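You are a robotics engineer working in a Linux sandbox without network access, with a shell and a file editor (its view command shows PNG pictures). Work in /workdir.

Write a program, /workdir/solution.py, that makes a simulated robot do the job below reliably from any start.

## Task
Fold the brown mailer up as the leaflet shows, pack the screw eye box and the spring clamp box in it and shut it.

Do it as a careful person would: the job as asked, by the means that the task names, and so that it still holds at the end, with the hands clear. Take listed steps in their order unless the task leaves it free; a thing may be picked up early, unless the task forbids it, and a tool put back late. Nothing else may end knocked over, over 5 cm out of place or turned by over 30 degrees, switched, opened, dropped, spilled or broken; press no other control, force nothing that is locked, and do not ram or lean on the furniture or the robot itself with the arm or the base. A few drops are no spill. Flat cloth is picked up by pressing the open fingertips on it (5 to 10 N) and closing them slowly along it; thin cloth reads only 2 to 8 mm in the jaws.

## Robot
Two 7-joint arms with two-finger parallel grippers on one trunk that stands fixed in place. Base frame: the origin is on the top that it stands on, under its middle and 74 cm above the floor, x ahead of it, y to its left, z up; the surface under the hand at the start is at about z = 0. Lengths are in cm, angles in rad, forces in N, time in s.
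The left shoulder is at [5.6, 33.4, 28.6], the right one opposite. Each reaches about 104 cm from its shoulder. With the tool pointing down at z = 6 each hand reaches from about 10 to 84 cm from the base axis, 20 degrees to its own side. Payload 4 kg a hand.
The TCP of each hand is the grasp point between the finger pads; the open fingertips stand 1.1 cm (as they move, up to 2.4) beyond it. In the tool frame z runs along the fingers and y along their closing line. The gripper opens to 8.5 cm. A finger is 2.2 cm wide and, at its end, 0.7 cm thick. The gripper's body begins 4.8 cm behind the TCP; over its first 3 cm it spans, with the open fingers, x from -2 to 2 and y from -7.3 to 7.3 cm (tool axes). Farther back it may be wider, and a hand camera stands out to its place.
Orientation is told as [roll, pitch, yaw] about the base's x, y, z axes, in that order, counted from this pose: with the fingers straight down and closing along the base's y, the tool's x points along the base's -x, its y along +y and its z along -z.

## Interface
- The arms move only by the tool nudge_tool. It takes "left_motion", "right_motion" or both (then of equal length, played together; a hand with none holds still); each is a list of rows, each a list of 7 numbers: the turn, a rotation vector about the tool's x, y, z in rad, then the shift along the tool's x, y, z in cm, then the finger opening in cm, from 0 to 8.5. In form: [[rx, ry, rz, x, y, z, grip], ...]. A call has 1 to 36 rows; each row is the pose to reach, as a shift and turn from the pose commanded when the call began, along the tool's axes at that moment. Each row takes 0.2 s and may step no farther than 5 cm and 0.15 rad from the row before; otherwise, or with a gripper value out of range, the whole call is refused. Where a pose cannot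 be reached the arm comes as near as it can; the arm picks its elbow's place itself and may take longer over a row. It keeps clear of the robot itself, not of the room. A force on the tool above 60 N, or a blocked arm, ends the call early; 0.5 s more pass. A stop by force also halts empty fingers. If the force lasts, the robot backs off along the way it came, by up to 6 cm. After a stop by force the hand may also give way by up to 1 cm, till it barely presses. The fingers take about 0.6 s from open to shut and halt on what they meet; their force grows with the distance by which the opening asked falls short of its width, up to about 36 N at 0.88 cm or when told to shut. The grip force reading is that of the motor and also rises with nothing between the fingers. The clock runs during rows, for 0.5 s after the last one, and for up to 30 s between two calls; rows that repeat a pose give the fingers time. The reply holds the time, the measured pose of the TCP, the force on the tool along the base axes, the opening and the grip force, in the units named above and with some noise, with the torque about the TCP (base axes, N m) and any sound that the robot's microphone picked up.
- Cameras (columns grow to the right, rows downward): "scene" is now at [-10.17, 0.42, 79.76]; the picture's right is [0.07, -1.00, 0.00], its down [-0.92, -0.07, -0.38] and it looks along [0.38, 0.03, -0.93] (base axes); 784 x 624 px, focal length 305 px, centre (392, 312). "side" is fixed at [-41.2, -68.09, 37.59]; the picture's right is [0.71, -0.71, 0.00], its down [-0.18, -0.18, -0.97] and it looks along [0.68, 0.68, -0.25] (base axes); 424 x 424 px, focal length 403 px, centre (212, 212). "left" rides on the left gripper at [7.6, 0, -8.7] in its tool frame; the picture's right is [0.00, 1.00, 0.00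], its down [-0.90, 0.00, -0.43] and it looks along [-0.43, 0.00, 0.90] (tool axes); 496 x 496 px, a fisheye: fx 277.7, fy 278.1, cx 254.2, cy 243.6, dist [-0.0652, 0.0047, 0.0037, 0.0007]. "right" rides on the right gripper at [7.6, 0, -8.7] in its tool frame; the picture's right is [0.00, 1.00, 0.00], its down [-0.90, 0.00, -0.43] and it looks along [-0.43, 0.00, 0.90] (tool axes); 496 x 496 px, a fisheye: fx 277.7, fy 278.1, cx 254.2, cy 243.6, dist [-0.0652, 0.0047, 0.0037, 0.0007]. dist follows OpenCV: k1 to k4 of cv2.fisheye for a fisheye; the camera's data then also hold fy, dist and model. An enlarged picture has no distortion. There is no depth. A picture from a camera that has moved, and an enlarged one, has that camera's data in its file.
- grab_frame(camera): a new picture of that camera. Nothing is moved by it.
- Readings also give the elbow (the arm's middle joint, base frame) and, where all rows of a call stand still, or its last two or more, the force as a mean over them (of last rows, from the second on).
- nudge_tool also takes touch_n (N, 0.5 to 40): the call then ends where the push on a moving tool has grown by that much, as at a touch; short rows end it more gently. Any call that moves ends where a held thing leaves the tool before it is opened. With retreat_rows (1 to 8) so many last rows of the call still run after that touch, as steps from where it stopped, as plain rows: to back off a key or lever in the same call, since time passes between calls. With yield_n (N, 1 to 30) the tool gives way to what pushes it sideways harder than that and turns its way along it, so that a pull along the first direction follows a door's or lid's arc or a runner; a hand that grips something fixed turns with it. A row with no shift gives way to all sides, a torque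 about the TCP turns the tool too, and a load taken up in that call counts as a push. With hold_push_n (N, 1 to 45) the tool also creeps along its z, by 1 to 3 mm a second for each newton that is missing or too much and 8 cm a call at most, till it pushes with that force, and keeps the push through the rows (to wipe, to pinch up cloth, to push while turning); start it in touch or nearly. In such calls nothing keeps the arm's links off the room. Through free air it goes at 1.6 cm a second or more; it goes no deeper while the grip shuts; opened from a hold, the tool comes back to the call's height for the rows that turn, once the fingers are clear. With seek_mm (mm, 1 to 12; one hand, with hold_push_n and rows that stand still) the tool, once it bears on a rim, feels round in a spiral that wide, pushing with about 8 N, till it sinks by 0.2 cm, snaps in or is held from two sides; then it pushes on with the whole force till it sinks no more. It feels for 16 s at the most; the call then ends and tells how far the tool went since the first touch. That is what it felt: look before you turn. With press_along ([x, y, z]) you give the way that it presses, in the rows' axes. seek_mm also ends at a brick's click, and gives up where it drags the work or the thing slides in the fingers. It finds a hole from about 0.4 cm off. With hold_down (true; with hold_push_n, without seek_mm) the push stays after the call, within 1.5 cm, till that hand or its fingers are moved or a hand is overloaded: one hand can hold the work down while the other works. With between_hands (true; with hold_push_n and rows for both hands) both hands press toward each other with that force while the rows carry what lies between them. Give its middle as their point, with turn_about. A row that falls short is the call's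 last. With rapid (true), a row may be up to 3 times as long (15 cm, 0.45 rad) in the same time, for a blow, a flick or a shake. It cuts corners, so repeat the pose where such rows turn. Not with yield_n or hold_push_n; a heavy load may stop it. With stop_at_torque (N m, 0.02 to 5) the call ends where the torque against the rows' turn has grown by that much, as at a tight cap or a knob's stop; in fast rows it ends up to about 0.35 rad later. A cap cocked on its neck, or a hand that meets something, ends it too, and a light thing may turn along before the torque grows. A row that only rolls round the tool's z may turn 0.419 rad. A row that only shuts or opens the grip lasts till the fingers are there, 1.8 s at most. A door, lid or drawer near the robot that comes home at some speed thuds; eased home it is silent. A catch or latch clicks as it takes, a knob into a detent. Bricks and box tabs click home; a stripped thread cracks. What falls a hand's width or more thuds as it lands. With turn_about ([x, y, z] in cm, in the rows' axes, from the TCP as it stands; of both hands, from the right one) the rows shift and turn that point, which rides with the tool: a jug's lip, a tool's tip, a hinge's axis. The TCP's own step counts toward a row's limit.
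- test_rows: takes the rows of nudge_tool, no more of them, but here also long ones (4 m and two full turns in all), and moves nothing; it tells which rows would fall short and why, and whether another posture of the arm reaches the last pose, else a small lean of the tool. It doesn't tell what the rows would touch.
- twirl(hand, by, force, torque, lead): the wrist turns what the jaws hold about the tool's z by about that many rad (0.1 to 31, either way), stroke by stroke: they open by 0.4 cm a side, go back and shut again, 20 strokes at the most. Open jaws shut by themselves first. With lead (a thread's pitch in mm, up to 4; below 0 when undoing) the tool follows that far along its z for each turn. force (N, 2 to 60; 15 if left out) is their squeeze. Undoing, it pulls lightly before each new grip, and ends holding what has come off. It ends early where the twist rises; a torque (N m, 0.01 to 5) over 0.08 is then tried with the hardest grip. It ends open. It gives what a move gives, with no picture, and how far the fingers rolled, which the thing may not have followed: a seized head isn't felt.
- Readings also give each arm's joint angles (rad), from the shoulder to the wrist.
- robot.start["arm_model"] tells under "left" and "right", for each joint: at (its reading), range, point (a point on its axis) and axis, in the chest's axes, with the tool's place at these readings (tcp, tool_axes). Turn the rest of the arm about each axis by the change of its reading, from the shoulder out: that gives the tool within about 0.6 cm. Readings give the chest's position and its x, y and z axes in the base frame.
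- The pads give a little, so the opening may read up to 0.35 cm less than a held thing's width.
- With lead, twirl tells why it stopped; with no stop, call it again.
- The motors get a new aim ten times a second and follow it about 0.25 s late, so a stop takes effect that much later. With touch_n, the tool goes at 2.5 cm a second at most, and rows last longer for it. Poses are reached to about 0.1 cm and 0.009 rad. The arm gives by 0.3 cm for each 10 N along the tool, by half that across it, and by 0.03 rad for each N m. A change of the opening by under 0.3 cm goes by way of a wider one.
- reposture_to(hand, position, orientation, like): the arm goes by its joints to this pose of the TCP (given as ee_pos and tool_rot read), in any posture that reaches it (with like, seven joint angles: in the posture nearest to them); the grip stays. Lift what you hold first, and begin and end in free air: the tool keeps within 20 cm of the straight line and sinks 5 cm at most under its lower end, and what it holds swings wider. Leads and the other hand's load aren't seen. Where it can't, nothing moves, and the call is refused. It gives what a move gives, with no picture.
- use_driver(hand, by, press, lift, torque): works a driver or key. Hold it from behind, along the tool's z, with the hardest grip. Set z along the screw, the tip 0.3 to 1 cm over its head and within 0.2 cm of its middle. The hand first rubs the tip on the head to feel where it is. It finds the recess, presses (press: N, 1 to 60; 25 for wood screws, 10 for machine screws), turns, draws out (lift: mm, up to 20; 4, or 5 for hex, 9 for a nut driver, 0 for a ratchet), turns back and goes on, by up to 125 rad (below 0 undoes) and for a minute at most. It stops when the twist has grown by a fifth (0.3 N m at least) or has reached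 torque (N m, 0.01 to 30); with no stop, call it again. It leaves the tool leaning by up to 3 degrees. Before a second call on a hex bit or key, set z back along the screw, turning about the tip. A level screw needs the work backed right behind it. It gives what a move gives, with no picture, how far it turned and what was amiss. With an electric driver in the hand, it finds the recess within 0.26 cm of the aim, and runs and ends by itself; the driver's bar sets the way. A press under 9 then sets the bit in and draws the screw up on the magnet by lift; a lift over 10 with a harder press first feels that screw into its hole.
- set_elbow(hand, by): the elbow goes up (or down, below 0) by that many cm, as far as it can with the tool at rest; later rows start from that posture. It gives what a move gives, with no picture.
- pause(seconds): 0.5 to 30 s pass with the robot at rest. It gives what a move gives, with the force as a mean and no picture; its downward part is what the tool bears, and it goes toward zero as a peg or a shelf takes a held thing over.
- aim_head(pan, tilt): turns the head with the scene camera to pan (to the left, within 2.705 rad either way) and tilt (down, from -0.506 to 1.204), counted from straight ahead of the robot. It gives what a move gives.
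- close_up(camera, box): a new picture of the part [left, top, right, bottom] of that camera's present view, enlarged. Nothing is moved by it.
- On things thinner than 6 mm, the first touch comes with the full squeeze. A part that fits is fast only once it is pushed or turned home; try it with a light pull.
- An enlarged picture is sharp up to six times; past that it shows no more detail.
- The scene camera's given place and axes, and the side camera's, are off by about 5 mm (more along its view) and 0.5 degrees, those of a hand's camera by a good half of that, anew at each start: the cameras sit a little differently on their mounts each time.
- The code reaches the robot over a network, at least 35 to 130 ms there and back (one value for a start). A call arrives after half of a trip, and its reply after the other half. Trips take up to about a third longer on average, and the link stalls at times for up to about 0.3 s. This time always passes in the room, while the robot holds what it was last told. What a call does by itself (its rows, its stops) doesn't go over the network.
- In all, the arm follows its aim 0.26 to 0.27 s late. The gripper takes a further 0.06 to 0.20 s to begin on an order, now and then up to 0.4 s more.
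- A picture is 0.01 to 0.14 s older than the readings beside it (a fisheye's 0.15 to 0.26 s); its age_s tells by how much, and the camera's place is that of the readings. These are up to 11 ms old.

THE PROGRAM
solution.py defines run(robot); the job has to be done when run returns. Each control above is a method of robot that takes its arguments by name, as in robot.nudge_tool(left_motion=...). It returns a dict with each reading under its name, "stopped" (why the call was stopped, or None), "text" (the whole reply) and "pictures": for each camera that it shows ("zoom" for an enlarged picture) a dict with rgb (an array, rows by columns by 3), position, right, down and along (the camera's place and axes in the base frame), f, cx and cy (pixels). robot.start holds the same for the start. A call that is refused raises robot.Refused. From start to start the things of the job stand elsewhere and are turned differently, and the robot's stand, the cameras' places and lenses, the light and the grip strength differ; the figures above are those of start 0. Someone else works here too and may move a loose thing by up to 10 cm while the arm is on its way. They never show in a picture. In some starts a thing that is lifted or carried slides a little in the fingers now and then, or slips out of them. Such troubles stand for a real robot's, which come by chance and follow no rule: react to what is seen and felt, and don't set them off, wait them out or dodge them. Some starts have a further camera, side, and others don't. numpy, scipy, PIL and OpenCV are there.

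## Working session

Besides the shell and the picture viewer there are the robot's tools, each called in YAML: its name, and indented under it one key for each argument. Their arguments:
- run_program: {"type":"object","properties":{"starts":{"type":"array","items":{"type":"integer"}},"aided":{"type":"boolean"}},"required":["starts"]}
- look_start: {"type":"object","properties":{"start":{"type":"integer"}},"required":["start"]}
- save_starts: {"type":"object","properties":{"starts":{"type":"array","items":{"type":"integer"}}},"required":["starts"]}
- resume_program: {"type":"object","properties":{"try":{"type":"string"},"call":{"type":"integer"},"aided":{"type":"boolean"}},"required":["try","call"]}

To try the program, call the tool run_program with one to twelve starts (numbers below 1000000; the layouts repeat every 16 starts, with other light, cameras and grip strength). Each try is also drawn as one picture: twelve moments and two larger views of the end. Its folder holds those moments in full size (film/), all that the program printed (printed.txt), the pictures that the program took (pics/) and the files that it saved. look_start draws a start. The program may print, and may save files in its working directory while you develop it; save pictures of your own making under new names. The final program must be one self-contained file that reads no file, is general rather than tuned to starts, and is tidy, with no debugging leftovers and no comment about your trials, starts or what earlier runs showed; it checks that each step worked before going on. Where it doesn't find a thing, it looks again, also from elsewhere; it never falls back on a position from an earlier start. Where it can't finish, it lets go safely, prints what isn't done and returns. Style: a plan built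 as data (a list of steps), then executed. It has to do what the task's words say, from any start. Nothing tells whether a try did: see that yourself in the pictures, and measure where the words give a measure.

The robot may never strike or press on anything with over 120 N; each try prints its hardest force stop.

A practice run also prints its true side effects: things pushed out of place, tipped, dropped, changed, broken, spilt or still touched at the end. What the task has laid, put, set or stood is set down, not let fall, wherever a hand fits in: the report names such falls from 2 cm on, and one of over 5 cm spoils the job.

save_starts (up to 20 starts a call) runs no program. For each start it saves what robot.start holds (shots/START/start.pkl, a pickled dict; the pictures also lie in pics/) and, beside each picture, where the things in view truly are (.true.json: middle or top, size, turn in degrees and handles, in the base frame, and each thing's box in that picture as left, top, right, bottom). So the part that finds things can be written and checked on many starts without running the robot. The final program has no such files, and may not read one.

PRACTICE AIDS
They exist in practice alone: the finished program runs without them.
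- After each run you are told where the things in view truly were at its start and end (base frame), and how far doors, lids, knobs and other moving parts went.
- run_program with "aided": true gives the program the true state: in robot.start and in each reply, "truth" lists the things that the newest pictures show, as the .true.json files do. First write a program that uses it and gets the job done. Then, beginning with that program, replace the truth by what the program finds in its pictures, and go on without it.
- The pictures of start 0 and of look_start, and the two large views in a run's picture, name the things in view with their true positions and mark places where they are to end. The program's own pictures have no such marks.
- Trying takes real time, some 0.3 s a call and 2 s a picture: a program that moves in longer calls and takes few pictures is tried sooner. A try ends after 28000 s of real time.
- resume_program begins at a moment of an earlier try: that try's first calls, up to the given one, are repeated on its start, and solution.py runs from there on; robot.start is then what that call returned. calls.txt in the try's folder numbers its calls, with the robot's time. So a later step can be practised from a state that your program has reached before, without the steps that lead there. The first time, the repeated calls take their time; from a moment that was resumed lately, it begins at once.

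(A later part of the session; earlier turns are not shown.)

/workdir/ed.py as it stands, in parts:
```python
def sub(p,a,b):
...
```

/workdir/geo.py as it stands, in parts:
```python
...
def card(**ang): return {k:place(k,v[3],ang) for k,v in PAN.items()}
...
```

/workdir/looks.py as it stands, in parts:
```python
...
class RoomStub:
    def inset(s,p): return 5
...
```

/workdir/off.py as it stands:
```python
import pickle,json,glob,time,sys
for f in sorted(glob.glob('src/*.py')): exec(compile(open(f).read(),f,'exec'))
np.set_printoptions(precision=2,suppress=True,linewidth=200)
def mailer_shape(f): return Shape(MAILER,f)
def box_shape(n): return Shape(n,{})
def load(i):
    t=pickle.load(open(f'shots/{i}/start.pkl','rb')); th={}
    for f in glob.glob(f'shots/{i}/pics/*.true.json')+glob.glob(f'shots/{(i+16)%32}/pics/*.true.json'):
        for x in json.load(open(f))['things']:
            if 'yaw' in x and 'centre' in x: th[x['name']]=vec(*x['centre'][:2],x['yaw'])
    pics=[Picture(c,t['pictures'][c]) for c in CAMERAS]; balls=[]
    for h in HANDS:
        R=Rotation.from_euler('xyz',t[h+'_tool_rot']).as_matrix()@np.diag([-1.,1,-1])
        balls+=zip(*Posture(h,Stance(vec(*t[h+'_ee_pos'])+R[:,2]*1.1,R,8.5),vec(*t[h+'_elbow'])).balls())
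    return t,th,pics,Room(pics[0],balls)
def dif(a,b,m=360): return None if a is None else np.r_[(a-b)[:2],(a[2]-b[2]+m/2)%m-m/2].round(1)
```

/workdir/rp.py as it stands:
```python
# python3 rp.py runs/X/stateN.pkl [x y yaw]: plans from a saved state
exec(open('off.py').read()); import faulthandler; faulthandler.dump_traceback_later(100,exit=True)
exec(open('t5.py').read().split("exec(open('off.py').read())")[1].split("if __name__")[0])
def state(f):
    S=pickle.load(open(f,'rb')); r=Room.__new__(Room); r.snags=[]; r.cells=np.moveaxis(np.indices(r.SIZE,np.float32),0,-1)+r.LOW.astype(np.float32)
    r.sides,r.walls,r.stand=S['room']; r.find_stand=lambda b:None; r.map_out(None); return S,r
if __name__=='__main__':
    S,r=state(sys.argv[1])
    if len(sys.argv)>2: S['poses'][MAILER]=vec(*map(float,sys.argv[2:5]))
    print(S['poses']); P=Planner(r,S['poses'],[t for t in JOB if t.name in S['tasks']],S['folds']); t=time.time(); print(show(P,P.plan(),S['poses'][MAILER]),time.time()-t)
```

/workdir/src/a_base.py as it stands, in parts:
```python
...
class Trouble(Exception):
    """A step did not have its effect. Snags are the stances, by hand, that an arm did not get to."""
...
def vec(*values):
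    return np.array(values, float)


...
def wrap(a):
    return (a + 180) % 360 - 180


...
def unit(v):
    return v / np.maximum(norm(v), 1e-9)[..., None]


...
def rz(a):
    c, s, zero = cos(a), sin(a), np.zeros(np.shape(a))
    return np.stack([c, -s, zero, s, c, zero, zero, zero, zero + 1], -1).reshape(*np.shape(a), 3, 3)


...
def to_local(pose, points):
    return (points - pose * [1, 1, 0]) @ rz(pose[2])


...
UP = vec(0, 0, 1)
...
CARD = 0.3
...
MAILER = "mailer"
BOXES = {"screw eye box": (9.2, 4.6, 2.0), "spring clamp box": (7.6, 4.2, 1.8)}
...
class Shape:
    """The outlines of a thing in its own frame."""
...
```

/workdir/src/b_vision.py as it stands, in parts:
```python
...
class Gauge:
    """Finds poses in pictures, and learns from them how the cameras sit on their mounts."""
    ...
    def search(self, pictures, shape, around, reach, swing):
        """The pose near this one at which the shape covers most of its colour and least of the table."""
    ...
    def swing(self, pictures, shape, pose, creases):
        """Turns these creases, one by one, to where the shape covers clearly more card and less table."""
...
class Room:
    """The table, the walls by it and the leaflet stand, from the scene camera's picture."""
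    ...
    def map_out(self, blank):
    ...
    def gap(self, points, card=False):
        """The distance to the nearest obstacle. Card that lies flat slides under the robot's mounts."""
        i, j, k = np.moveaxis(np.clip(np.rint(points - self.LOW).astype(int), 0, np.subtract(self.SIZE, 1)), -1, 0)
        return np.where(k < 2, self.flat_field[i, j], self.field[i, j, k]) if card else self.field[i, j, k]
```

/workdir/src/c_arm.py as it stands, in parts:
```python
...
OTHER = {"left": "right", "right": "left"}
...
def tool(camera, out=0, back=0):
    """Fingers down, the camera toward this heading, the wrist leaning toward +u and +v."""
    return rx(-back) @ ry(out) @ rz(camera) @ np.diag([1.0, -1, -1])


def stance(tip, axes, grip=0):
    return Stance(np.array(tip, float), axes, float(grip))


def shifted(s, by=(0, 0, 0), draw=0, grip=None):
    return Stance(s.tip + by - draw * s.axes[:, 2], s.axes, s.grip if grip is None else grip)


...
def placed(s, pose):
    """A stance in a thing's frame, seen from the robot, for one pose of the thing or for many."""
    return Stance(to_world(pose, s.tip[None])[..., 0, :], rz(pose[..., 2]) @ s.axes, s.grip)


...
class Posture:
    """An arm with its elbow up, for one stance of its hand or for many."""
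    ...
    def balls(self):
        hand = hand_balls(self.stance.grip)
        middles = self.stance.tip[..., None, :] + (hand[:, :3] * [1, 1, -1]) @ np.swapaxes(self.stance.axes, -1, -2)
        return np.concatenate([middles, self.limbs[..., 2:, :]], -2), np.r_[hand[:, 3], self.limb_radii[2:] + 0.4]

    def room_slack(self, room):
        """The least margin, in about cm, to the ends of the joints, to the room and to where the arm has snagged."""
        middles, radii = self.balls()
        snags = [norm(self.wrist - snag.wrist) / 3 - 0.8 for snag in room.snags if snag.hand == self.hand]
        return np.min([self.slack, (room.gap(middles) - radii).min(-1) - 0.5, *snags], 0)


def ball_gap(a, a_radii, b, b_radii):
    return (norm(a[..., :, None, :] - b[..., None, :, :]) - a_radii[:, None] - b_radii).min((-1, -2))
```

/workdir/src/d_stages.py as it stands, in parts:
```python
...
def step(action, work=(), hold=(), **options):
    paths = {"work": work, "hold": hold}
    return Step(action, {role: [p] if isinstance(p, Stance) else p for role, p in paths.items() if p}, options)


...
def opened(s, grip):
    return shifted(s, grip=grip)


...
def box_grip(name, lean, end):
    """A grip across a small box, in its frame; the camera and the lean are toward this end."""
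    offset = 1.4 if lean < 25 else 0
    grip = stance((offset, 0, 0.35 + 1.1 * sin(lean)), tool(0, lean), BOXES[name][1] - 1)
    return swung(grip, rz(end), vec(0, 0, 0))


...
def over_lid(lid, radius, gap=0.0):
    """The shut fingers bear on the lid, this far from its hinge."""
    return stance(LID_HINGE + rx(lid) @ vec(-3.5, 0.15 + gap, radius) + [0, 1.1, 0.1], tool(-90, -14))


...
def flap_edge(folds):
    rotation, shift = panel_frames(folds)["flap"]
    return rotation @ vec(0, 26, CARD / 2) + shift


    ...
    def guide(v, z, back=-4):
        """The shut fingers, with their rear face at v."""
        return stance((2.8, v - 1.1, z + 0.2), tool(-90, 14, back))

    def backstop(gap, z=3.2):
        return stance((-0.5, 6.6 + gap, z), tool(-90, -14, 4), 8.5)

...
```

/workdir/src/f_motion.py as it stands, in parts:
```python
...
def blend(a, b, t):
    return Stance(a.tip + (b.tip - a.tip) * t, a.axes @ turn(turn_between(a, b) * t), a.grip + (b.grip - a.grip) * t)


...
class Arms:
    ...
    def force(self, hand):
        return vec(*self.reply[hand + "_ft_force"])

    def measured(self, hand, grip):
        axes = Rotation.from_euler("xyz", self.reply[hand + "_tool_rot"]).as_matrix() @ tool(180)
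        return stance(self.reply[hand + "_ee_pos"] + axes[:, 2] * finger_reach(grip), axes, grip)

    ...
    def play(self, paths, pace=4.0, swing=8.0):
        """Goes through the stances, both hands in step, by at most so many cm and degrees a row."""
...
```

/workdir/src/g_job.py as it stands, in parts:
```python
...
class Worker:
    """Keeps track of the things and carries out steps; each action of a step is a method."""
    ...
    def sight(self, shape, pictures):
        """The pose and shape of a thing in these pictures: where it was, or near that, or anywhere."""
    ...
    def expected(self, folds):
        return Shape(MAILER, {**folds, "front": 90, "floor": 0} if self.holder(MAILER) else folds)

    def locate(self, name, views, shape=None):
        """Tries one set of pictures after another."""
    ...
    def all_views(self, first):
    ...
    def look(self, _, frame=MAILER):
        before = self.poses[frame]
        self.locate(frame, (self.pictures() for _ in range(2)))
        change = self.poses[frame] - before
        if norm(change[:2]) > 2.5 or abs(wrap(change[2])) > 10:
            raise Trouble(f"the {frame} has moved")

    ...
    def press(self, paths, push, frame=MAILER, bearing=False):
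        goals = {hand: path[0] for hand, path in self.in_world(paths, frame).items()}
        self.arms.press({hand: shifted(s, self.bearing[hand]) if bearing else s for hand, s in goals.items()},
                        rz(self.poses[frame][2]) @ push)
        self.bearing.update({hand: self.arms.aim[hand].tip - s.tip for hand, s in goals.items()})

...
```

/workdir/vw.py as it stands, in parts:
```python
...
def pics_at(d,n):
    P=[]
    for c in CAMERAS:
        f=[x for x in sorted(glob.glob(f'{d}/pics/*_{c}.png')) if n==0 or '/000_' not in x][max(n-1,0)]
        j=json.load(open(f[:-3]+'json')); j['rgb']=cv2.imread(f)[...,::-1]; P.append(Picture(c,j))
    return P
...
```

```bash
cd /workdir && cat qq.py | head -30; python3 qq.py 069_start69 30 47; python3 js.py 069 | cut -c1-260
```

```text
import sys, numpy as np, glob
exec("".join(open(f).read() for f in sorted(glob.glob("src/*.py"))))
np.set_printoptions(precision=1, suppress=True, linewidth=200)
run, a, b = sys.argv[1], int(sys.argv[2]), int(sys.argv[3])
q = np.loadtxt(f"runs/{run}/q.txt"); calls = {int(l.split()[0]): l.split()[3] for l in open(f"runs/{run}/calls.txt") if l[0].isdigit()}
last = {}
for n in sorted(set(q[:, -1].astype(int))):
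    P = {}
    for r in q[q[:, -1] == n]:
        h = "left" if r[0] else "right"
        axes = Rotation.from_euler("xyz", r[4:7]).as_matrix() @ tool(180)
        s = stance(r[1:4] + axes[:, 2] * 2.2, axes, 4); P[h] = (Posture(h, s), Posture(h, s, r[14:17]), r)
    if a <= n <= b:
        o = []
        for h, (m, t, r) in P.items():
            if n == a or h not in last or abs(r[1:7] - last[h][1:7]).max() > 0.1: o.append(f"{h[0]} {r[1:4]} j7 {np.degrees(r[13]) * (1 if h == 'right' else -1):.0f}/{m.last_joint:.0f} drift {norm(m.elbow - t.elbow):.0f}")
        g = [ball_gap(P['left'][i].limbs, P['left'][i].limb_radii, P['right'][i].limbs, P['right'][i].limb_radii) for i in (0, 1)]
        print(n, calls.get(n, '')[:5], *o, "gap %.1f/%.1f" % tuple(g))
    last = {h: P[h][2] for h in P}
30 repos l [39.6 46.9  6.5] j7 79/79 drift 0 r [25.8 19.3  9.7] j7 -129/-134 drift 1 gap 14.5/14.4
31 repos r [27.4 39.5  9.6] j7 -140/-145 drift 1 gap 5.9/5.8
32 nudge r [27.6 39.3  5.6] j7 -139/-143 drift 1 gap 8.2/8.1
36 nudge l [38.9 46.7  3.1] j7 78/79 drift 0 r [26.8 39.3  3.2] j7 -139/-144 drift 1 gap 8.0/8.0
37 nudge r [27.1 39.7  2.3] j7 -139/-144 drift 1 gap 8.6/8.8
38 nudge r [27.3 39.8  2.2] j7 -138/-143 drift 1 gap 8.8/9.0
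39 nudge gap 9.1/9.2
40 nudge gap 9.2/9.2
41 nudge gap 9.1/9.1
42 nudge gap 9.0/9.0
43 nudge gap 9.0/9.0
44 nudge gap 9.0/9.0
45 nudge r [27.5 39.8  2.4] j7 -136/-140 drift 1 gap 9.2/9.2
46 nudge gap 9.2/9.2
47 nudge l [39.  46.7  2.8] j7 78/79 drift 0 gap 9.2/9.2
069_start64 front j7:160 | right d13
069_start67 front w15 | left w16 | the w13 | the w16
069_start68 left d15 | the j7:166
069_start69 the d12 | the j7:162 w13
069_start70 right d12
069_start73 front d16 | right d11 | left d12
069_start74 the j7:168 w11
069_start76 front j7:163 | back d16 j7:168 | both j7:161 | left d13
069_start77 right d14
069_start79 front d11 j7:169 | right d13 | the j7:167
```

```bash
cd /workdir && head -12 runs/069_start69/log.txt | cut -c1-200; sed -n 30,50p runs/069_start69/calls.txt | cut -c1-200; ls runs/069_start69/film runs/069_start69/pics | head -40; python3 - <<'E'
import numpy as np
np.set_printoptions(precision=2, suppress=True, linewidth=200)
q=np.loadtxt('runs/069_start69/q.txt')
for r in q:
    if r[0]==0 and (36<=r[-1]<=47 or 56<=r[-1]<=66): print(r[1:])
E
sed -n '/#56 /,+12p' runs/069_start69/log.txt | cut -c1-200
```

```text
   ! 1 left hand out of reach, approached as far as the arm can: row 1
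#7 t40 reach  R[-1.5 -0.5  7.1] F[0 1 0] g6.9 err[-0.  -0.5 -0.6]  
#10 t40 look  err[ 0.1  0.1 -0.7]  119/127,0.00
#12 t44 go_astride  R[-1.2  0.1  0.2] F[0 0 0] g6.8   
#13 t45 move  R[-1.3 -0.   0.2] F[ 0  0 -1] g4.2   
#14 t46 move  R[-1.4 -0.   3.9] F[0 1 0] g4.2   
#14 t46 take  R[-1.4 -0.   3.9] F[0 1 0] g4.2 gf19   
#15 t48 reach  R[-40.9  14.7   4.2] F[0 1 0] g4.2 gf18   
#22 t55 set_down  R[-41.5  15.2  -0. ] F[-1 -1  6] g6.3   48/48,0.00
#23 t56 move  R[-41.3  15.3   5.5] F[1 0 0] g6.2   
#32 t70 reach  R[-2.2  2.5  4. ] F[1 0 1] g6.5 L[  2.3 -10.5   4.2] F[0 1 0] g3.5   
#35 t70 look  err[-0.2  0.2  0.1]  287/336,0.02
30 66.5 s reposture_to
31 68.9 s reposture_to
32 70.1 s nudge_tool
33 70.1 s grab_frame
34 70.2 s grab_frame
35 70.2 s grab_frame
36 71.9 s nudge_tool
37 73.5 s nudge_tool
38 75.4 s nudge_tool
39 77.1 s nudge_tool
40 78.3 s nudge_tool
41 79.5 s nudge_tool
42 80.6 s nudge_tool
43 82.3 s nudge_tool
44 84.1 s nudge_tool
45 86.3 s nudge_tool
46 87.1 s nudge_tool
47 87.8 s nudge_tool
48 89.6 s nudge_tool
49 92.4 s nudge_tool
50 94.0 s nudge_tool
runs/069_start69/film:
00_0s.png
01_62s.png
02_117s.png
03_182s.png
04_247s.png
05_343s.png
06_504s.png
07_550s.png
08_582s.png
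09_649s.png
10_712s.png
11_784s.png

runs/069_start69/pics:
000_left.json
000_left.png
000_right.json
000_right.png
000_scene.json
000_scene.png
000_side.json
000_side.png
011_scene.json
011_scene.png
012_left.json
012_left.png
013_right.json
013_right.png
020_scene.json
020_scene.png
021_left.json
021_left.png
022_right.json
022_right.png
040_scene.json
040_scene.png
041_left.json
041_left.png
042_right.json
[26.81 39.29  3.25 -0.   -0.38  1.76  1.2   1.11 -0.03  0.97 -0.25  0.75 -2.43 20.15  1.78 47.21 36.  ]
[27.11 39.71  2.29 -0.   -0.39  1.77  1.19  1.14 -0.04  0.95 -0.25  0.74 -2.42 20.76  2.39 46.29 37.  ]
[27.26 39.83  2.22  0.   -0.39  1.77  1.19  1.14 -0.04  0.94 -0.25  0.74 -2.41 20.85  2.21 46.09 38.  ]
[27.28 39.83  2.2   0.   -0.4   1.77  1.18  1.14 -0.05  0.95 -0.26  0.73 -2.4  20.81  2.43 46.2  39.  ]
[27.3  39.83  2.18  0.01 -0.4   1.77  1.18  1.14 -0.05  0.95 -0.26  0.73 -2.4  20.91  2.23 46.12 40.  ]
[27.32 39.83  2.19  0.01 -0.41  1.77  1.17  1.14 -0.06  0.96 -0.26  0.72 -2.39 21.3   2.18 46.21 41.  ]
[27.37 39.86  2.14  0.01 -0.41  1.77  1.17  1.14 -0.06  0.95 -0.27  0.73 -2.39 21.48  2.06 46.22 42.  ]
[27.38 39.88  2.08  0.01 -0.41  1.77  1.17  1.14 -0.06  0.95 -0.27  0.73 -2.38 21.48  2.06 46.22 43.  ]
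[27.42 39.9   2.04  0.02 -0.41  1.77  1.16  1.15 -0.07  0.95 -0.27  0.72 -2.38 21.53  2.06 46.   44.  ]
[27.47 39.81  2.36  0.01 -0.42  1.77  1.16  1.13 -0.06  0.97 -0.27  0.71 -2.38 21.4   1.97 46.16 45.  ]
[27.51 39.85  2.35  0.01 -0.42  1.77  1.17  1.13 -0.06  0.97 -0.27  0.7  -2.38 21.77  1.73 46.45 46.  ]
[27.5  39.85  2.34  0.   -0.42  1.77  1.17  1.13 -0.06  0.97 -0.27  0.7  -2.38 21.77  1.73 46.45 47.  ]
[27.43 39.8   5.45  0.   -0.38  1.77  1.2   1.1  -0.01  0.9  -0.26  0.83 -2.42 20.22  1.82 47.35 56.  ]
[27.32 39.62  3.02  0.   -0.4   1.77  1.19  1.12 -0.03  0.95 -0.28  0.75 -2.39 20.6   2.23 46.51 60.  ]
[27.45 40.05  2.26  0.   -0.4   1.77  1.19  1.15 -0.03  0.93 -0.28  0.75 -2.38 20.94  2.46 45.97 61.  ]
[27.49 40.07  2.22  0.01 -0.4   1.77  1.18  1.15 -0.03  0.93 -0.28  0.75 -2.38 21.06  2.57 45.76 62.  ]
[27.52 40.1   2.16  0.01 -0.4   1.77  1.18  1.15 -0.04  0.93 -0.29  0.75 -2.37 21.56  2.59 45.68 63.  ]
[27.52 40.08  2.17  0.01 -0.41  1.77  1.17  1.15 -0.04  0.94 -0.29  0.73 -2.37 21.39  2.17 45.79 64.  ]
[27.55 40.09  2.14  0.01 -0.41  1.77  1.17  1.15 -0.05  0.94 -0.29  0.73 -2.36 21.42  1.93 46.21 65.  ]
[27.56 40.11  2.11  0.01 -0.42  1.77  1.17  1.15 -0.05  0.94 -0.29  0.73 -2.36 21.44  2.14 45.92 66.  ]
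#56 t119 reach  R[-2.2  2.9  3.8] F[0 0 0] g6.5 L[ 2.4 -9.7  3.9] F[0 1 0] g3.5   
#59 t119 look  err[-0.2  0.2  0.5]  292/330,0.01
#60 t120 move  R[-2.3  3.   1.4] F[ 0  1 -1] g6.5 L[ 2.5 -9.8  1. ] F[0 0 0] g3.5   
#68 t131 press  R[-1.8  2.8  0.5] F[-2  7 33] g7.1   
#69 t133 press  L[ 2.1 -9.5  0.2] F[1 0 2] g3.5   
#72 t137 press  L[ 2.  -9.   0.3] F[  1 -14   1] g3.8   
#73 t140 move  L[ 2.  -7.3  4.1] F[ 1 -9  3] g3.7  FW=46 
#74 t144 move  L[ 5.  -4.6  4.2] F[-1 -5  1] g3.6  FW=78 
#75 t146 move  L[ 5.  -5.4  1.5] F[ 1 -2  2] g0.3  FW=90 
   ! 76 stopped in row 3 (right hand): the held thing left the tool; the commanded pose is now the measured one
#77 t150 move  R[-1.9  2.9  9.2] F[1 0 0] g6.5   
#77 t150 take  L[ 5.1 -5.4  1.5] F[-1  1  3] g0.3 gf16   
#77 t150 finish raise the front wall   
```

```bash
cd /workdir && for d in runs/06[679]*; do python3 - $d <<'E'
import sys,re
L=[l for l in open(sys.argv[1]+'/log.txt') if l.startswith('#')]
o=[]
for a,b in zip(L,L[1:]):
    if ' press ' in b:
        n=int(b.split()[0][1:])-int(a.split()[0][1:])
        f=re.search(r'F\[(.*?)\]',b)[1].split()
        if n>=6: o.append(f"{b.split()[0]}:{n}x F{','.join(f)}")
print(sys.argv[1][5:], int(sys.argv[1].split('start')[1])%16, *o)
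E
done
```

```text
066_start32 0 #115:6x F0,1,6
066_start34 2 #55:9x F1,0,6
066_start35 3 #456:7x F0,-1,11
066_start36 4 #69:9x F0,-1,6
066_start37 5 #42:8x F-2,7,34 #118:7x F-1,0,28
066_start38 6 #420:6x F-2,0,12
066_start39 7 #44:9x F2,3,38
066_start40 8 #39:9x F1,0,5
066_start43 11
066_start47 15 #134:7x F-1,0,30 #216:7x F-2,0,13
067_start48 0 #288:9x F-3,-2,16
067_start49 1
067_start50 2
067_start53 5 #42:7x F-2,5,34 #171:9x F3,-1,13
067_start57 9
067_start58 10 #73:8x F-2,6,36 #197:7x F2,1,14
067_start60 12 #112:6x F2,-1,30
067_start61 13
067_start62 14 #128:6x F-1,-1,28
067_start63 15 #68:6x F1,-1,5 #221:6x F-2,-1,14 #500:7x F0,1,13
069_start64 0
069_start67 3 #151:6x F-2,-2,28 #231:8x F-2,-1,14 #314:7x F-2,0,15 #472:7x F0,1,13
069_start68 4 #218:6x F0,1,28
069_start69 5 #45:9x F-3,1,5 #68:8x F-2,7,33 #405:9x F-1,-7,7 #428:9x F-1,-4,2
069_start70 6
069_start73 9 #171:9x F-1,2,14
069_start74 10 #69:7x F-1,6,34 #121:6x F-1,0,28
069_start76 12
069_start77 13 #132:7x F0,1,14
069_start79 15 #138:6x F-1,-1,28
```

```bash
cd /workdir && grep -B6 -A6 "MOVED" runs/069_start76/log.txt | cut -c1-160; python3 qq.py 069_start76 312 326; for d in runs/06[679]*; do tail -9 $d/log.txt | grep " press " | cut -c1-90; done
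```

```text
#311 t562 reach  R[ 1.1 -0.5  7.2] F[-1 -1  1] g6.8   
#314 t562 look  err[0.  0.1 0. ]  102/107,0.00
#316 t567 go_astride  R[1.4 0.  0.6] F[0 0 0] g6.8   
#317 t568 move  R[ 1.3 -0.   0.6] F[0 0 0] g4.2   
#318 t569 move  R[1.3 0.  3.9] F[0 0 0] g4.2   
#318 t569 take  R[1.3 0.  3.9] F[0 0 0] g4.2 gf33   
   MOVED 320 leaflet [0.  0.2 0. ]
#325 t581 reach  R[ 3.6 -3.5  9.2] F[-1  0  0] g4.2 gf32   
#328 t581 look  err[-0.1  0.   0.5]  359/378,0.00
#335 t589 set_down  R[ 2.6 -1.   0.7] F[0 0 0] g4.8 err[-0.5  0.3 -1.5]  38/40,0.00
#336 t591 move  R[ 2.7 -1.4  9.1] F[0 0 0] g4.8 err[-0.5  0.3 -1.5]  
#339 t591 see_packed    61/61,0.00
#339 t591 finish pack the spring clamp box err[-0.5  0.3 -1.5]  
315 nudge r [ 50.8 -32.3   5.2] j7 -86/-87 drift 4 gap 55.7/58.0
316 nudge r [ 50.7 -32.3   2.2] j7 -82/-80 drift 5 gap 56.2/59.1
317 nudge r [ 50.6 -32.6   2.8] j7 -83/-81 drift 5 gap 56.2/58.9
318 nudge r [ 50.6 -32.7   6.1] j7 -85/-88 drift 3 gap 55.7/57.7
319 nudge r [ 50.6 -32.5  17.1] j7 -98/-104 drift 1 gap 54.1/55.1
320 repos r [ 41.  -23.6  17.3] j7 -90/-95 drift 1 gap 50.3/52.1
321 repos r [ 28.8 -18.6  17.3] j7 -78/-83 drift 1 gap 48.4/49.3
322 nudge gap 48.4/49.4
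323 repos r [34.3 -2.4 17.3] j7 -65/-68 drift 1 gap 38.3/39.0
324 repos r [30.2 19.3 17.2] j7 -52/-55 drift 1 gap 24.0/24.7
325 nudge r [30.4 19.4 11.4] j7 -50/-53 drift 1 gap 24.3/25.3
#131 t223 press  L[ 3.4 -6.   0.5] F[-1  0  6] g4.0 R[-14.1  -2.    0.5] F[-2  1  6] g4.0 
#144 t241 press  L[-17.6  -2.2   0.5] F[0 0 7] g4.0 R[ 7.1 -5.9  0.5] F[0 2 6] g4.0   
#456 t737 press  R[-3.4 -0.4  5.6] F[ 0 -1 11] g0.0 err[ 0.  -0.5 -3.2] L=91 TF=88 
#533 t845 press  L[ 3.5 -0.4  5.6] F[ 1  0 11] g0.0 err[ 0.  -0.5  4.2] L=91 TF=88 
#420 t687 press  R[-3.5 -0.5  5.6] F[-2  0 12] g0.0 err[ 0.  -0.5 -4.2] L=91 TF=88 
#367 t624 press  R[-3.6 -0.4  5.6] F[ 0  1 10] g0.0 err[-0.2 -0.5 -2. ] L=91 TF=88 
#397 t666 press  L[ 3.6 -0.4  5.6] F[ 0  2 11] g0.0 err[ 0.  -0.5  6.4] L=91 TF=88 
#417 t698 press  L[ 3.4 -0.3  5.6] F[ 0  1 11] g0.0 err[-0.2 -0.5  6.8] L=91 TF=88 
#440 t727 press  L[ 3.3 -0.4  5.6] F[ 1 -1 10] g0.0 err[-0.1 -0.5  8.1] L=91 TF=88 
#493 t813 press  R[-3.6 -0.5  5.6] F[-1  0 10] g0.0 err[-0.3 -0.5 -3.3] L=91 RLW=89 TF=88 
#347 t605 press  L[ 3.4 -0.3  5.6] F[ 1  1 12] g0.0 err[-0.  -0.6  6.5] L=91 TF=88 
#374 t661 press  L[ 3.5 -0.5  5.6] F[ 0  1 13] g0.0 err[ 0.  -0.6  5.1] L=91 TF=88 
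#492 t862 press  R[-3.4 -0.3  5.6] F[ 1  1 10] g0.0 err[-0.1 -0.5 -3.8] L=91 TF=88 
   ! 447 hardest press of base, trunk or arm so far: 56 N
   ! 448 hardest press of base, trunk or arm so far: 56 N
   ! 449 hardest press of base, trunk or arm so far: 56 N
#422 t718 press  R[-3.6 -0.2  5.6] F[ 0  0 12] g0.0 err[-0.1 -0.5 -5.4] L=91 TF=88 
#343 t585 press  R[-3.3 -0.3  5.6] F[-1  1 13] g0.0 err[ 0.  -0.4 -4. ] L=91 TF=88 
#410 t698 press  L[ 3.3 -0.3  5.6] F[-1 -1 10] g0.0 err[-0.1 -0.5  4.5] L=91 TF=88 
#500 t902 press  L[ 3.4 -0.5  5.6] F[ 0  1 13] g0.0 err[-0.1 -0.5  4.1] L=91 TF=88 
#515 t885 press  L[ 3.4 -0.3  5.6] F[ 0  1 12] g0.0 err[-0.1 -0.6  6.6] L=91 RLW=89 TF=88 
#472 t744 press  R[-3.4 -0.3  6.7] F[ 0  1 13] g0.0 err[-0.2 -0.5 -4.1]  
#509 t851 press  R[-3.5 -0.3  5.6] F[-2 -1 11] g0.0 err[-0.1 -0.5 -4.5] L=91 TF=88 
#454 t773 press  R[-3.3 -0.5  5.6] F[-1  1 11] g0.0 err[-0.1 -0.5 -3.6] L=91 TF=88 
#383 t615 press  L[ 3.4 -0.3  5.6] F[ 1  1 12] g0.0 err[-0.1 -0.4  4.3] L=91 TF=88 
#426 t755 press  R[-3.3 -0.3  5.6] F[-2 -1 12] g0.0 err[ 0.1 -0.4 -5. ] L=91 TF=88 
#425 t728 press  R[-3.7 -0.2  5.6] F[ 0 -2 11] g0.0 err[-0.1 -0.3 -2.8] L=91 TF=88 
#412 t712 press  R[-3.4 -0.4  5.6] F[ 0  1 12] g0.0 err[-0.  -0.5 -4.1] L=91 TF=88 
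#361 t608 press  L[ 3.5 -0.3  5.6] F[ 0  2 11] g0.0 err[ 0.  -0.4  5.3] L=91 TF=88 
#436 t750 press  R[-3.4 -0.2  5.6] F[-1  1 12] g0.0 err[-0.1 -0.5 -4.8] L=91 TF=88 
```

```bash
cd /workdir && cat > lf.py <<'E'
import sys, numpy as np, glob, pickle, json, re
exec("".join(open(f).read() for f in sorted(glob.glob("src/*.py"))))
np.set_printoptions(precision=1, suppress=True, linewidth=200)
T={}
for n in range(16):
    for f in glob.glob(f"shots/{n}/pics/*.true.json")+glob.glob(f"shots/{n}/*.true.json"):
        j=json.load(open(f)); j=j if isinstance(j,list) else j.get("things",j)
        for t in j:
            if t["name"]=="leaflet": T[n]=t
print(T[12])
for d in sorted(sum([glob.glob(f"runs/{r}_*") for r in sys.argv[1:]],[])):
    n=int(d.split("start")[1])%16
    st=sorted(glob.glob(d+"/state*.pkl"))
    if not st or n not in T: continue
    s=pickle.load(open(st[0],"rb"))["room"][2]
    t=T[n]; P=vec(*t["centre"][:2],t["yaw"])
    if s: l=to_local(P,s[0]*[1,1,0]); print(d[5:],n,"u %.1f..%.1f front %.1f dyaw %.0f"%(l[0]-s[1],l[0]+s[1],l[1],wrap(s[0][2]-P[2])))
    else: print(d,n,"none")
E
python3 lf.py 066 067 069; python3 - <<'E'
import numpy as np
np.set_printoptions(precision=2, suppress=True, linewidth=200)
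q=np.loadtxt('/workdir/runs/069_start76/q.txt')
for r in q:
    if r[0]==0 and (318<=r[-1]<=323): print(r[1:])
E
```

```text
{'name': 'leaflet', 'centre': [49.4, 1.3, 13.3], 'size': [42.0, 19.3, 26.5], 'yaw': -96.0, 'tilt': 0, 'foot_top_z': [0.0, 26.5], 'box': [-37, 152, 280, 430]}
066_start32 0 u -21.0..21.0 front -10.2 dyaw -2
066_start35 3 u -22.6..20.4 front -10.8 dyaw 0
066_start36 4 u -21.3..21.3 front -9.4 dyaw 1
066_start37 5 u -22.9..20.1 front -10.2 dyaw 0
066_start47 15 u -21.0..22.1 front -9.1 dyaw 2
067_start48 0 u -21.9..20.1 front -9.2 dyaw -2
067_start53 5 u -22.6..19.8 front -10.9 dyaw -1
067_start58 10 u -22.8..20.2 front -10.0 dyaw -1
067_start60 12 u -21.6..21.1 front -10.9 dyaw -1
067_start63 15 u -21.1..21.1 front -10.1 dyaw -1
069_start64 0 u -20.9..21.1 front -10.0 dyaw 0
069_start67 3 u -21.2..21.0 front -11.2 dyaw 0
069_start68 4 u -21.2..21.4 front -10.4 dyaw 0
069_start69 5 u -21.9..20.5 front -9.7 dyaw 1
069_start74 10 u -23.4..18.8 front -10.3 dyaw 0
069_start76 12 u -21.0..21.3 front -9.4 dyaw 0
069_start79 15 u -21.1..21.2 front -10.2 dyaw -1
[ 50.62 -32.68   6.11   0.    -0.35   0.91  -0.33   0.62  -0.16   2.04  -0.59   0.39  -1.49  28.76 -41.25  62.61 318.  ]
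[ 50.63 -32.47  17.11  -0.    -0.35   0.91  -0.24   0.39  -0.05   1.93  -0.45   0.71  -1.71  21.25 -37.18  67.55 319.  ]
[ 40.99 -23.59  17.32  -0.06  -0.2    1.49   0.06   0.25  -0.05   2.09  -0.27   0.73  -1.57  16.18 -32.86  69.41 320.  ]
[ 28.84 -18.63  17.33   0.01  -0.14   2.04   0.31   0.12  -0.09   2.24  -0.18   0.8   -1.37  10.92 -31.95  70.1  321.  ]
[ 28.86 -18.64  17.32   0.01  -0.14   2.04   0.31   0.12  -0.09   2.24  -0.18   0.8   -1.37  10.9  -32.11  70.26 322.  ]
[ 34.27  -2.38  17.26   0.06  -0.2    2.61   0.67   0.48  -0.04   1.71  -0.17   1.08  -1.13  21.81 -21.1   66.01 323.  ]
```

```bash
cd /workdir && cat > x1.py <<'E'
import sys, numpy as np, glob, pickle
exec("".join(open(f).read() for f in sorted(glob.glob("src/*.py"))))
np.set_printoptions(precision=1, suppress=True, linewidth=200)
def room_of(d):
    S=pickle.load(open(sorted(glob.glob(d+"/state*.pkl"))[0],"rb"))
    r = Room.__new__(Room); r.snags = []; r.cells = np.moveaxis(np.indices(r.SIZE, np.float32), 0, -1) + r.LOW.astype(np.float32)
    r.sides, r.walls, r.stand = S["room"]; r.find_stand = lambda b: None; r.map_out(None); return r
def st(r,g=4):
    axes = Rotation.from_euler("xyz", r[4:7]).as_matrix() @ tool(180); return stance(r[1:4] + axes[:, 2] * 2.2, axes, g)
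if __name__=="__main__":
    d="runs/069_start76"; room=room_of(d); q=np.loadtxt(d+"/q.txt"); R={int(r[-1]):r for r in q if r[0]==0}
    for a in (319,320):
      for t in np.linspace(0,1,6):
        s=blend(st(R[a]),st(R[a+1]),t); m,rad=Posture("right",s).balls(); g=room.gap(m)-rad; i=g.argmin()
        print(a,t,s.tip,g.min().round(1),i,to_local(room.stand[0],m[i]), "tip",to_local(room.stand[0],s.tip),room.gap(s.tip))
E
python3 x1.py; grep -n "#3[01][0-9] " runs/069_start76/log.txt | cut -c1-140 | head
```

```text
319 0.0 [ 51.1 -31.9  15. ] 5.3 22 [ 39.3 -22.3  48.1] tip [32.7 14.6 15. ] 11.2
319 0.2 [ 49.1 -30.1  15.1] 4.9 22 [ 38.9 -22.9  48.3] tip [31.2 12.4 15.1] 9.894456
319 0.4 [ 47.1 -28.4  15.1] 5.8 22 [ 38.5 -23.4  48.5] tip [29.6 10.2 15.1] 8.11447
319 0.6000000000000001 [ 45.1 -26.6  15.1] 5.5 22 [ 38.1 -24.   48.7] tip [28.1  8.1 15.1] 7.3290043
319 0.8 [ 43.1 -24.9  15.1] 5.1 6 [27.7  8.2 18.8] tip [26.6  5.9 15.1] 5.7175245
319 1.0 [ 41.1 -23.2  15.2] 3.7 5 [25.3  6.1 16.5] tip [25.1  3.7 15.2] 5.044952
320 0.0 [ 41.1 -23.2  15.2] 3.7 5 [25.3  6.1 16.5] tip [25.1  3.7 15.2] 5.044952
320 0.2 [ 38.7 -22.2  15.2] 3.6 5 [24.3  3.5 16.5] tip [24.4  1.2 15.2] 6.025683
320 0.4 [ 36.2 -21.2  15.2] 4.9 5 [23.3  0.9 16.4] tip [23.7 -1.4 15.2] 8.335118
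320 0.6000000000000001 [ 33.7 -20.3  15.2] 4.8 22 [ 37.3 -26.9  49.4] tip [23.  -4.  15.2] 10.008103
320 0.8 [ 31.2 -19.3  15.2] 4.8 22 [ 37.3 -27.5  49.4] tip [22.3 -6.6 15.2] 12.695569
320 1.0 [ 28.7 -18.4  15.2] 4.7 22 [ 37.3 -28.   49.5] tip [21.6 -9.1 15.2] 14.549778
177:#300 t549 move  R[-2.6 -1.6  8.8] F[1 0 0] g5.2   
178:#303 t549 see_packed    68/69,0.00
179:#303 t549 finish pack the screw eye box   
180:#311 t562 reach  R[ 1.1 -0.5  7.2] F[-1 -1  1] g6.8   
181:#314 t562 look  err[0.  0.1 0. ]  102/107,0.00
182:#316 t567 go_astride  R[1.4 0.  0.6] F[0 0 0] g6.8   
183:#317 t568 move  R[ 1.3 -0.   0.6] F[0 0 0] g4.2   
184:#318 t569 move  R[1.3 0.  3.9] F[0 0 0] g4.2   
185:#318 t569 take  R[1.3 0.  3.9] F[0 0 0] g4.2 gf33   
```

```bash
cd /workdir && cat ed.py && python3 - <<'E'
from ed import sub
sub('f', """            in_room, tips = posture.room_slack(self.room), posture.stance.tip
            load = np.minimum(card.query(tips)[0] - 3, self.room.inset(tips) / 2 + 1) if loaded else in_room
            slack = np.min([in_room, ball_gap(middles, radii, *self.balls(OTHER[hand])) + 1.5,
                            (card.query(middles, distance_upper_bound=14)[0] - radii).min(-1), load], 0)
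            slack = slack.reshape(len(routes), -1)
""", """            in_room = posture.room_slack(self.room)
            margins = [in_room, ball_gap(middles, radii, *self.balls(OTHER[hand])) + 1.5,
                       (card.query(middles, distance_upper_bound=14)[0] - radii).min(-1)]
            for half in (1, -4) if loaded else ():
                box = posture.stance.tip + half * unit(posture.stance.axes[..., 0] * [1, 1, 0])
                margins += [card.query(box)[0] - 3, self.room.gap(box) - 4, self.room.inset(box) / 2 + 1]
            slack = np.min(margins, 0).reshape(len(routes), -1)
""")
sub('f', '''    def press(self, goals, push):
        """Leans on from these stances till each hand pushes with this force."""''',
'''    def press(self, goals, push, yielding=True):
        """Leans on from these stances till each hand pushes with this force; unless yielding, only straight down."""''')
sub('f', "lack = {hand: push + self.force(hand) for hand in goals}", "lack = {hand: (push + self.force(hand)) * [yielding, yielding, 1] for hand in goals}")
sub('g', "def press(self, paths, push, frame=MAILER, bearing=False):", "def press(self, paths, push, frame=MAILER, bearing=False, yielding=True):")
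sub('g', "rz(self.poses[frame][2]) @ push)", "rz(self.poses[frame][2]) @ push, yielding)")
sub('d', 'guide(-6.9, 6.2, 3), guide(-4.6, 6)], edge=edge', 'guide(-6.9, 6.2, 3), guide(-4.4, 6)], edge=edge')
sub('d', 'step("press", work=guide(-4.6, 5.55), push=(0, 4, -18)),', 'step("press", work=guide(-4.4, 5.55), push=(0, 0, -18), yielding=False),')
sub('d', 'work=[guide(-4.6, 6.3), guide', 'work=[guide(-4.5, 6.3), guide')
sub('d', '''push=(0, 0, -12)),
        step("wait", seconds=1.5),''', '''push=(0, 0, -12)),
        step("wait", seconds=1.5),
        step("feel_down", hold=over_lid(90, 6.6, 0.1), what="lid"),''')
sub('g', '''    def listen(self, _, sound):''', '''    def feel_down(self, paths, what):
        if any(self.arms.measured(hand, s.grip).tip[2] > s.tip[2] for hand, (s,) in paths.items()):
            raise Trouble(f"the {what} does not go all the way down")

    def listen(self, _, sound):''')
sub('d', "push=(0, -6, -37)", "push=(0, -6, -35)")
sub('d', ('    """The two boxes lie side by side', '        step("see_packed", name=name),'), '''    """The two boxes lie side by side and well back, so that the flap can pass in front of them."""
    down = shifted(placed(box_grip(name, lean, 0), vec(u, 0.9, -90)), CARD * UP)
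    free = opened(down, BOXES[name][1] + 0.6)
    steps = [
        step("reach", work=shifted(down, (0, -3.2, 8))),
        step("look"),
        step("set_down", work=[shifted(down, (0, -0.7, 7)), shifted(down, (0, -0.7, 3)), free]),
        step("move", work=shifted(free, (0, -1.2, 8)), pace=2),
''')
sub('g', "(hand, (over, down)), = self.in_world", "(hand, (*over, down)), = self.in_world")
sub('g', "self.arms.play({hand: [shifted(over, -slid)]}, pace=1.2)", "self.arms.play({hand: [shifted(s, -slid) for s in over]}, pace=1.2)")
sub('g', '''    def look(self, _, frame=MAILER):
        before = self.poses[frame]
        self.locate(frame, (self.pictures() for _ in range(2)))
''', '''    def look(self, _, frame=MAILER, unsure=()):
        before = self.poses[frame]
        self.locate(frame, (self.pictures() for _ in range(2)), self.folds, unsure)
''')
sub('g', ('    def locate(self, name, views, shape=None):', '            if found:\n                self.poses[name] = found[0]'), '''    def locate(self, name, views, folds=None, unsure=()):
        """Tries one set of pictures after another. The unsure creases may be far from the angles that folds gives."""
        shape = self.expected(folds or self.folds) if name == MAILER else Shape(name, {})
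        for pictures in views:
            found = self.sight(self.gauge.swing(pictures, shape, self.poses[name], unsure) if unsure else shape, pictures)
''')
sub('g', '''        pictures = self.pictures()
        shape = self.gauge.swing(pictures, self.expected(folds), self.poses[MAILER], creases)
        self.locate(MAILER, self.all_views(pictures), shape)
''', '''        self.locate(MAILER, self.all_views(self.pictures()), folds, creases)
''')
sub('d', '''hold=backstop(1.5, 9)),
        step("look"),''', '''hold=backstop(1.5, 9)),
        step("look", unsure=["lid", "flap"] * 2),''')
sub('g', '''            if free.tip[2] < 22:
                self.arms.play({hand: [free] * 3 + [shifted(free, 2 * UP, draw=5)]}, pace=2)
''', '''            if free.tip[2] < 22:
                with contextlib.suppress(Trouble):
                    self.arms.play({hand: [free] * 3 + [shifted(free, 2 * UP, draw=5)]}, pace=2)
''')
sub('a', "import itertools\n", "import contextlib\nimport itertools\n")
E
sed -n '/def locate/,/def all_views/p' src/g_job.py; sed -n '/^def pack/,/^LID/p' src/d_stages.py; cat looks.py
```

```text
def sub(p,a,b):
    p={'a':'src/a_base.py','b':'src/b_vision.py','c':'src/c_arm.py','d':'src/d_stages.py','e':'src/e_planner.py','f':'src/f_motion.py','g':'src/g_job.py'}.get(p,p)
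    s=open(p).read()
    if isinstance(a,tuple):
        i=s.index(a[0]); j=s.index(a[1],i) if a[1] else len(s); s=s[:i]+b+s[j:]
    else:
        assert a in s,(p,a); s=s.replace(a,b)
    open(p,'w').write(s)
    def locate(self, name, views, folds=None, unsure=()):
        """Tries one set of pictures after another. The unsure creases may be far from the angles that folds gives."""
        shape = self.expected(folds or self.folds) if name == MAILER else Shape(name, {})
        for pictures in views:
            found = self.sight(self.gauge.swing(pictures, shape, self.poses[name], unsure) if unsure else shape, pictures)
            if found:
                self.poses[name] = found[0]
                self.card = found[1] if name == MAILER else self.card
                return
        raise Trouble(f"the {name} is not to be seen")

    def all_views(self, first):
def pack(folds, side, name, u, lean):
    """The two boxes lie side by side and well back, so that the flap can pass in front of them."""
    down = shifted(placed(box_grip(name, lean, 0), vec(u, 0.9, -90)), CARD * UP)
    free = opened(down, BOXES[name][1] + 0.6)
    steps = [
        step("reach", work=shifted(down, (0, -3.2, 8))),
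        step("look"),
        step("set_down", work=[shifted(down, (0, -0.7, 7)), shifted(down, (0, -0.7, 3)), free]),
        step("move", work=shifted(free, (0, -1.2, 8)), pace=2),
        step("see_packed", name=name),
    ]
    return Stage(steps, folds, card_points(folds), False, False)


LID_HINGE = vec(0, 5.4, 5.65)
# python3 looks.py RUN_startN... : replays the looks of a run with the present vision code
exec(open('vw.py').read().split("if __name__")[0])
class RoomStub:
    def inset(s,p): return 5
for d in sys.argv[1:]:
    o=[]; n=0; Q=[]
    for f in sorted(glob.glob(d+'/look*.pkl'),key=lambda f:int(re.search(r'look(\d+)',f)[1])):
        L=pickle.load(open(f,'rb'))
        if L['last'] is None: continue
        w=Worker.__new__(Worker); w.gauge=g=Gauge(); g.errors,g.spread=L['errors'],L['spread']; w.poses={L['name']:L['last']}; w.room=Room.__new__(Room); w.room.sides=pickle.load(open(glob.glob(d+'/state*.pkl')[0],'rb'))['room'][0]
        try: P=pics_at(d,L['k'])
        except IndexError: continue
        r=w.sight(Shape(L['name'],L['folds']),P); e=r and dif(r[0],L['true'],360 if L['name']==MAILER else 180); n+=1
        if r: Q.append((g.quality[0]/g.quality[1],g.quality[2],g.quality[0]))
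        if r is None or (abs(e)>[.45,.45,2]).any(): o.append(f"{f.split('look')[1][:-4]}:{e} %d/%d,%.2f"%g.quality)
    print(d[5:],n,np.sort(Q,0)[:3,0],np.sort(Q,0)[-3:,1],np.sort(Q,0)[:2,2],*o,sep=' | ')
```

```bash
cd /workdir && cat > x2.py <<'E'
exec(open('vw.py').read().split("if __name__")[0])
for d in sys.argv[1:]:
    for f in sorted(glob.glob(d+'/look*.pkl'),key=lambda f:int(re.search(r'look(\d+)',f)[1])):
        L=pickle.load(open(f,'rb')); n=re.search(r'look(\d+)',f)[1]
        if L['name']!=MAILER or L['folds'].get('lid')!=66 or not re.search(f"#{n} t\\d+ look",open(d+'/log.txt').read()): continue
        P=pics_at(d,L['k']); o=[]
        true=flap_edge({**L['folds'],'lid':L['T']['L'],'flap':L['T']['TF'],'back':L['T']['BW']})
        for unsure in ([],['flap'],['lid','flap']*2):
            w=Worker.__new__(Worker); w.gauge=g=Gauge(); g.errors,g.spread=L['errors'],L['spread']; w.poses={L['name']:L['last']}; w.room=Room.__new__(Room); w.room.sides=pickle.load(open(glob.glob(d+'/state*.pkl')[0],'rb'))['room'][0]
            r=w.sight(g.swing(P,Shape(L['name'],L['folds']),L['last'],unsure),P)
            o.append(f"{r[1].folds['lid']:.0f} {r[1].folds['flap']:.0f} {(flap_edge(r[1].folds)-true)[1:].round(1)}" if r else None)
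        print(d[5:],n,f"true {L['T']['L']:.0f} {L['T']['TF']:.0f}",*o,sep=' | ')
E
python3 x2.py runs/069* runs/067*
```

```text
069_start64 | 503 | true 60 14 | 60 7 [0.1 0.4] | 60 0 [0.3 0.9] | 60 0 [0.3 0.9]
069_start67 | 454 | true 59 14 | 60 11 [-0.1 -0.1] | 60 11 [-0.1 -0.1] | 60 11 [-0.1 -0.1]
069_start68 | 497 | true 60 15 | 60 13 [-0.1 -0. ] | 61 1 [0.2 0.8] | 61 1 [0.2 0.8]
069_start69 | 394 | true 60 16 | 62 14 [-0.1 -0.2] | 62 14 [-0.1 -0.2] | 62 14 [-0.1 -0.2]
069_start69 | 417 | true 37 48 | 39 14 [0.7 2.3] | 40 -72 [6.8 3.4] | 38 13 [0.7 2.4]
069_start69 | 440 | true 41 53 | 43 16 [0.3 2.5] | 65 -61 [1.7 1.6] | 42 54 [-0.1 -0.2]
069_start70 | 370 | true 60 14 | 61 14 [-0.1 -0.2] | 61 0 [0.3 0.9] | 61 0 [0.3 0.9]
069_start73 | 413 | true 59 15 | 59 13 [-0.1 -0. ] | 59 0 [0.3 0.9] | 59 0 [0.3 0.9]
069_start74 | 412 | true 61 14 | 62 11 [-0.2 -0.2] | 62 11 [-0.2 -0.2] | 62 11 [-0.2 -0.2]
069_start76 | 398 | true 61 15 | 61 12 [-0.1  0.1] | 61 12 [-0.1  0.1] | 61 12 [-0.1  0.1]
069_start77 | 349 | true 60 12 | 61 12 [-0.1 -0.2] | 61 0 [0.2 0.6] | 61 0 [0.2 0.6]
069_start79 | 425 | true 60 16 | 61 10 [0.  0.3] | 61 10 [0.  0.3] | 61 10 [0.  0.3]
067_start48 | 482 | true 60 15 | 60 14 [-0.1 -0.1] | 60 0 [0.2 0.9] | 60 0 [0.2 0.9]
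067_start49 | 334 | true 60 14 | 61 15 [-0.  -0.2] | 61 0 [0.4 0.8] | 61 0 [0.4 0.8]
067_start50 | 361 | true 61 15 | 62 16 [-0.  -0.2] | 62 16 [-0.  -0.2] | 62 16 [-0.  -0.2]
067_start53 | 478 | true 60 14 | 59 13 [-0.2 -0.1] | 59 13 [-0.2 -0.1] | 59 13 [-0.2 -0.1]
067_start60 | 409 | true 60 16 | 60 11 [-0.1  0.1] | 60 11 [-0.1  0.1] | 60 11 [-0.1  0.1]
067_start61 | 330 | true 60 16 | 60 15 [-0.1  0. ] | 60 0 [0.4 1.1] | 60 0 [0.4 1.1]
067_start62 | 397 | true 60 16 | 61 17 [ 0.  -0.2] | 61 0 [0.5 1.1] | 61 0 [0.5 1.1]
067_start63 | 485 | true 60 15 | 60 14 [-0.1 -0.1] | 60 14 [-0.1 -0.1] | 60 14 [-0.1 -0.1]
```

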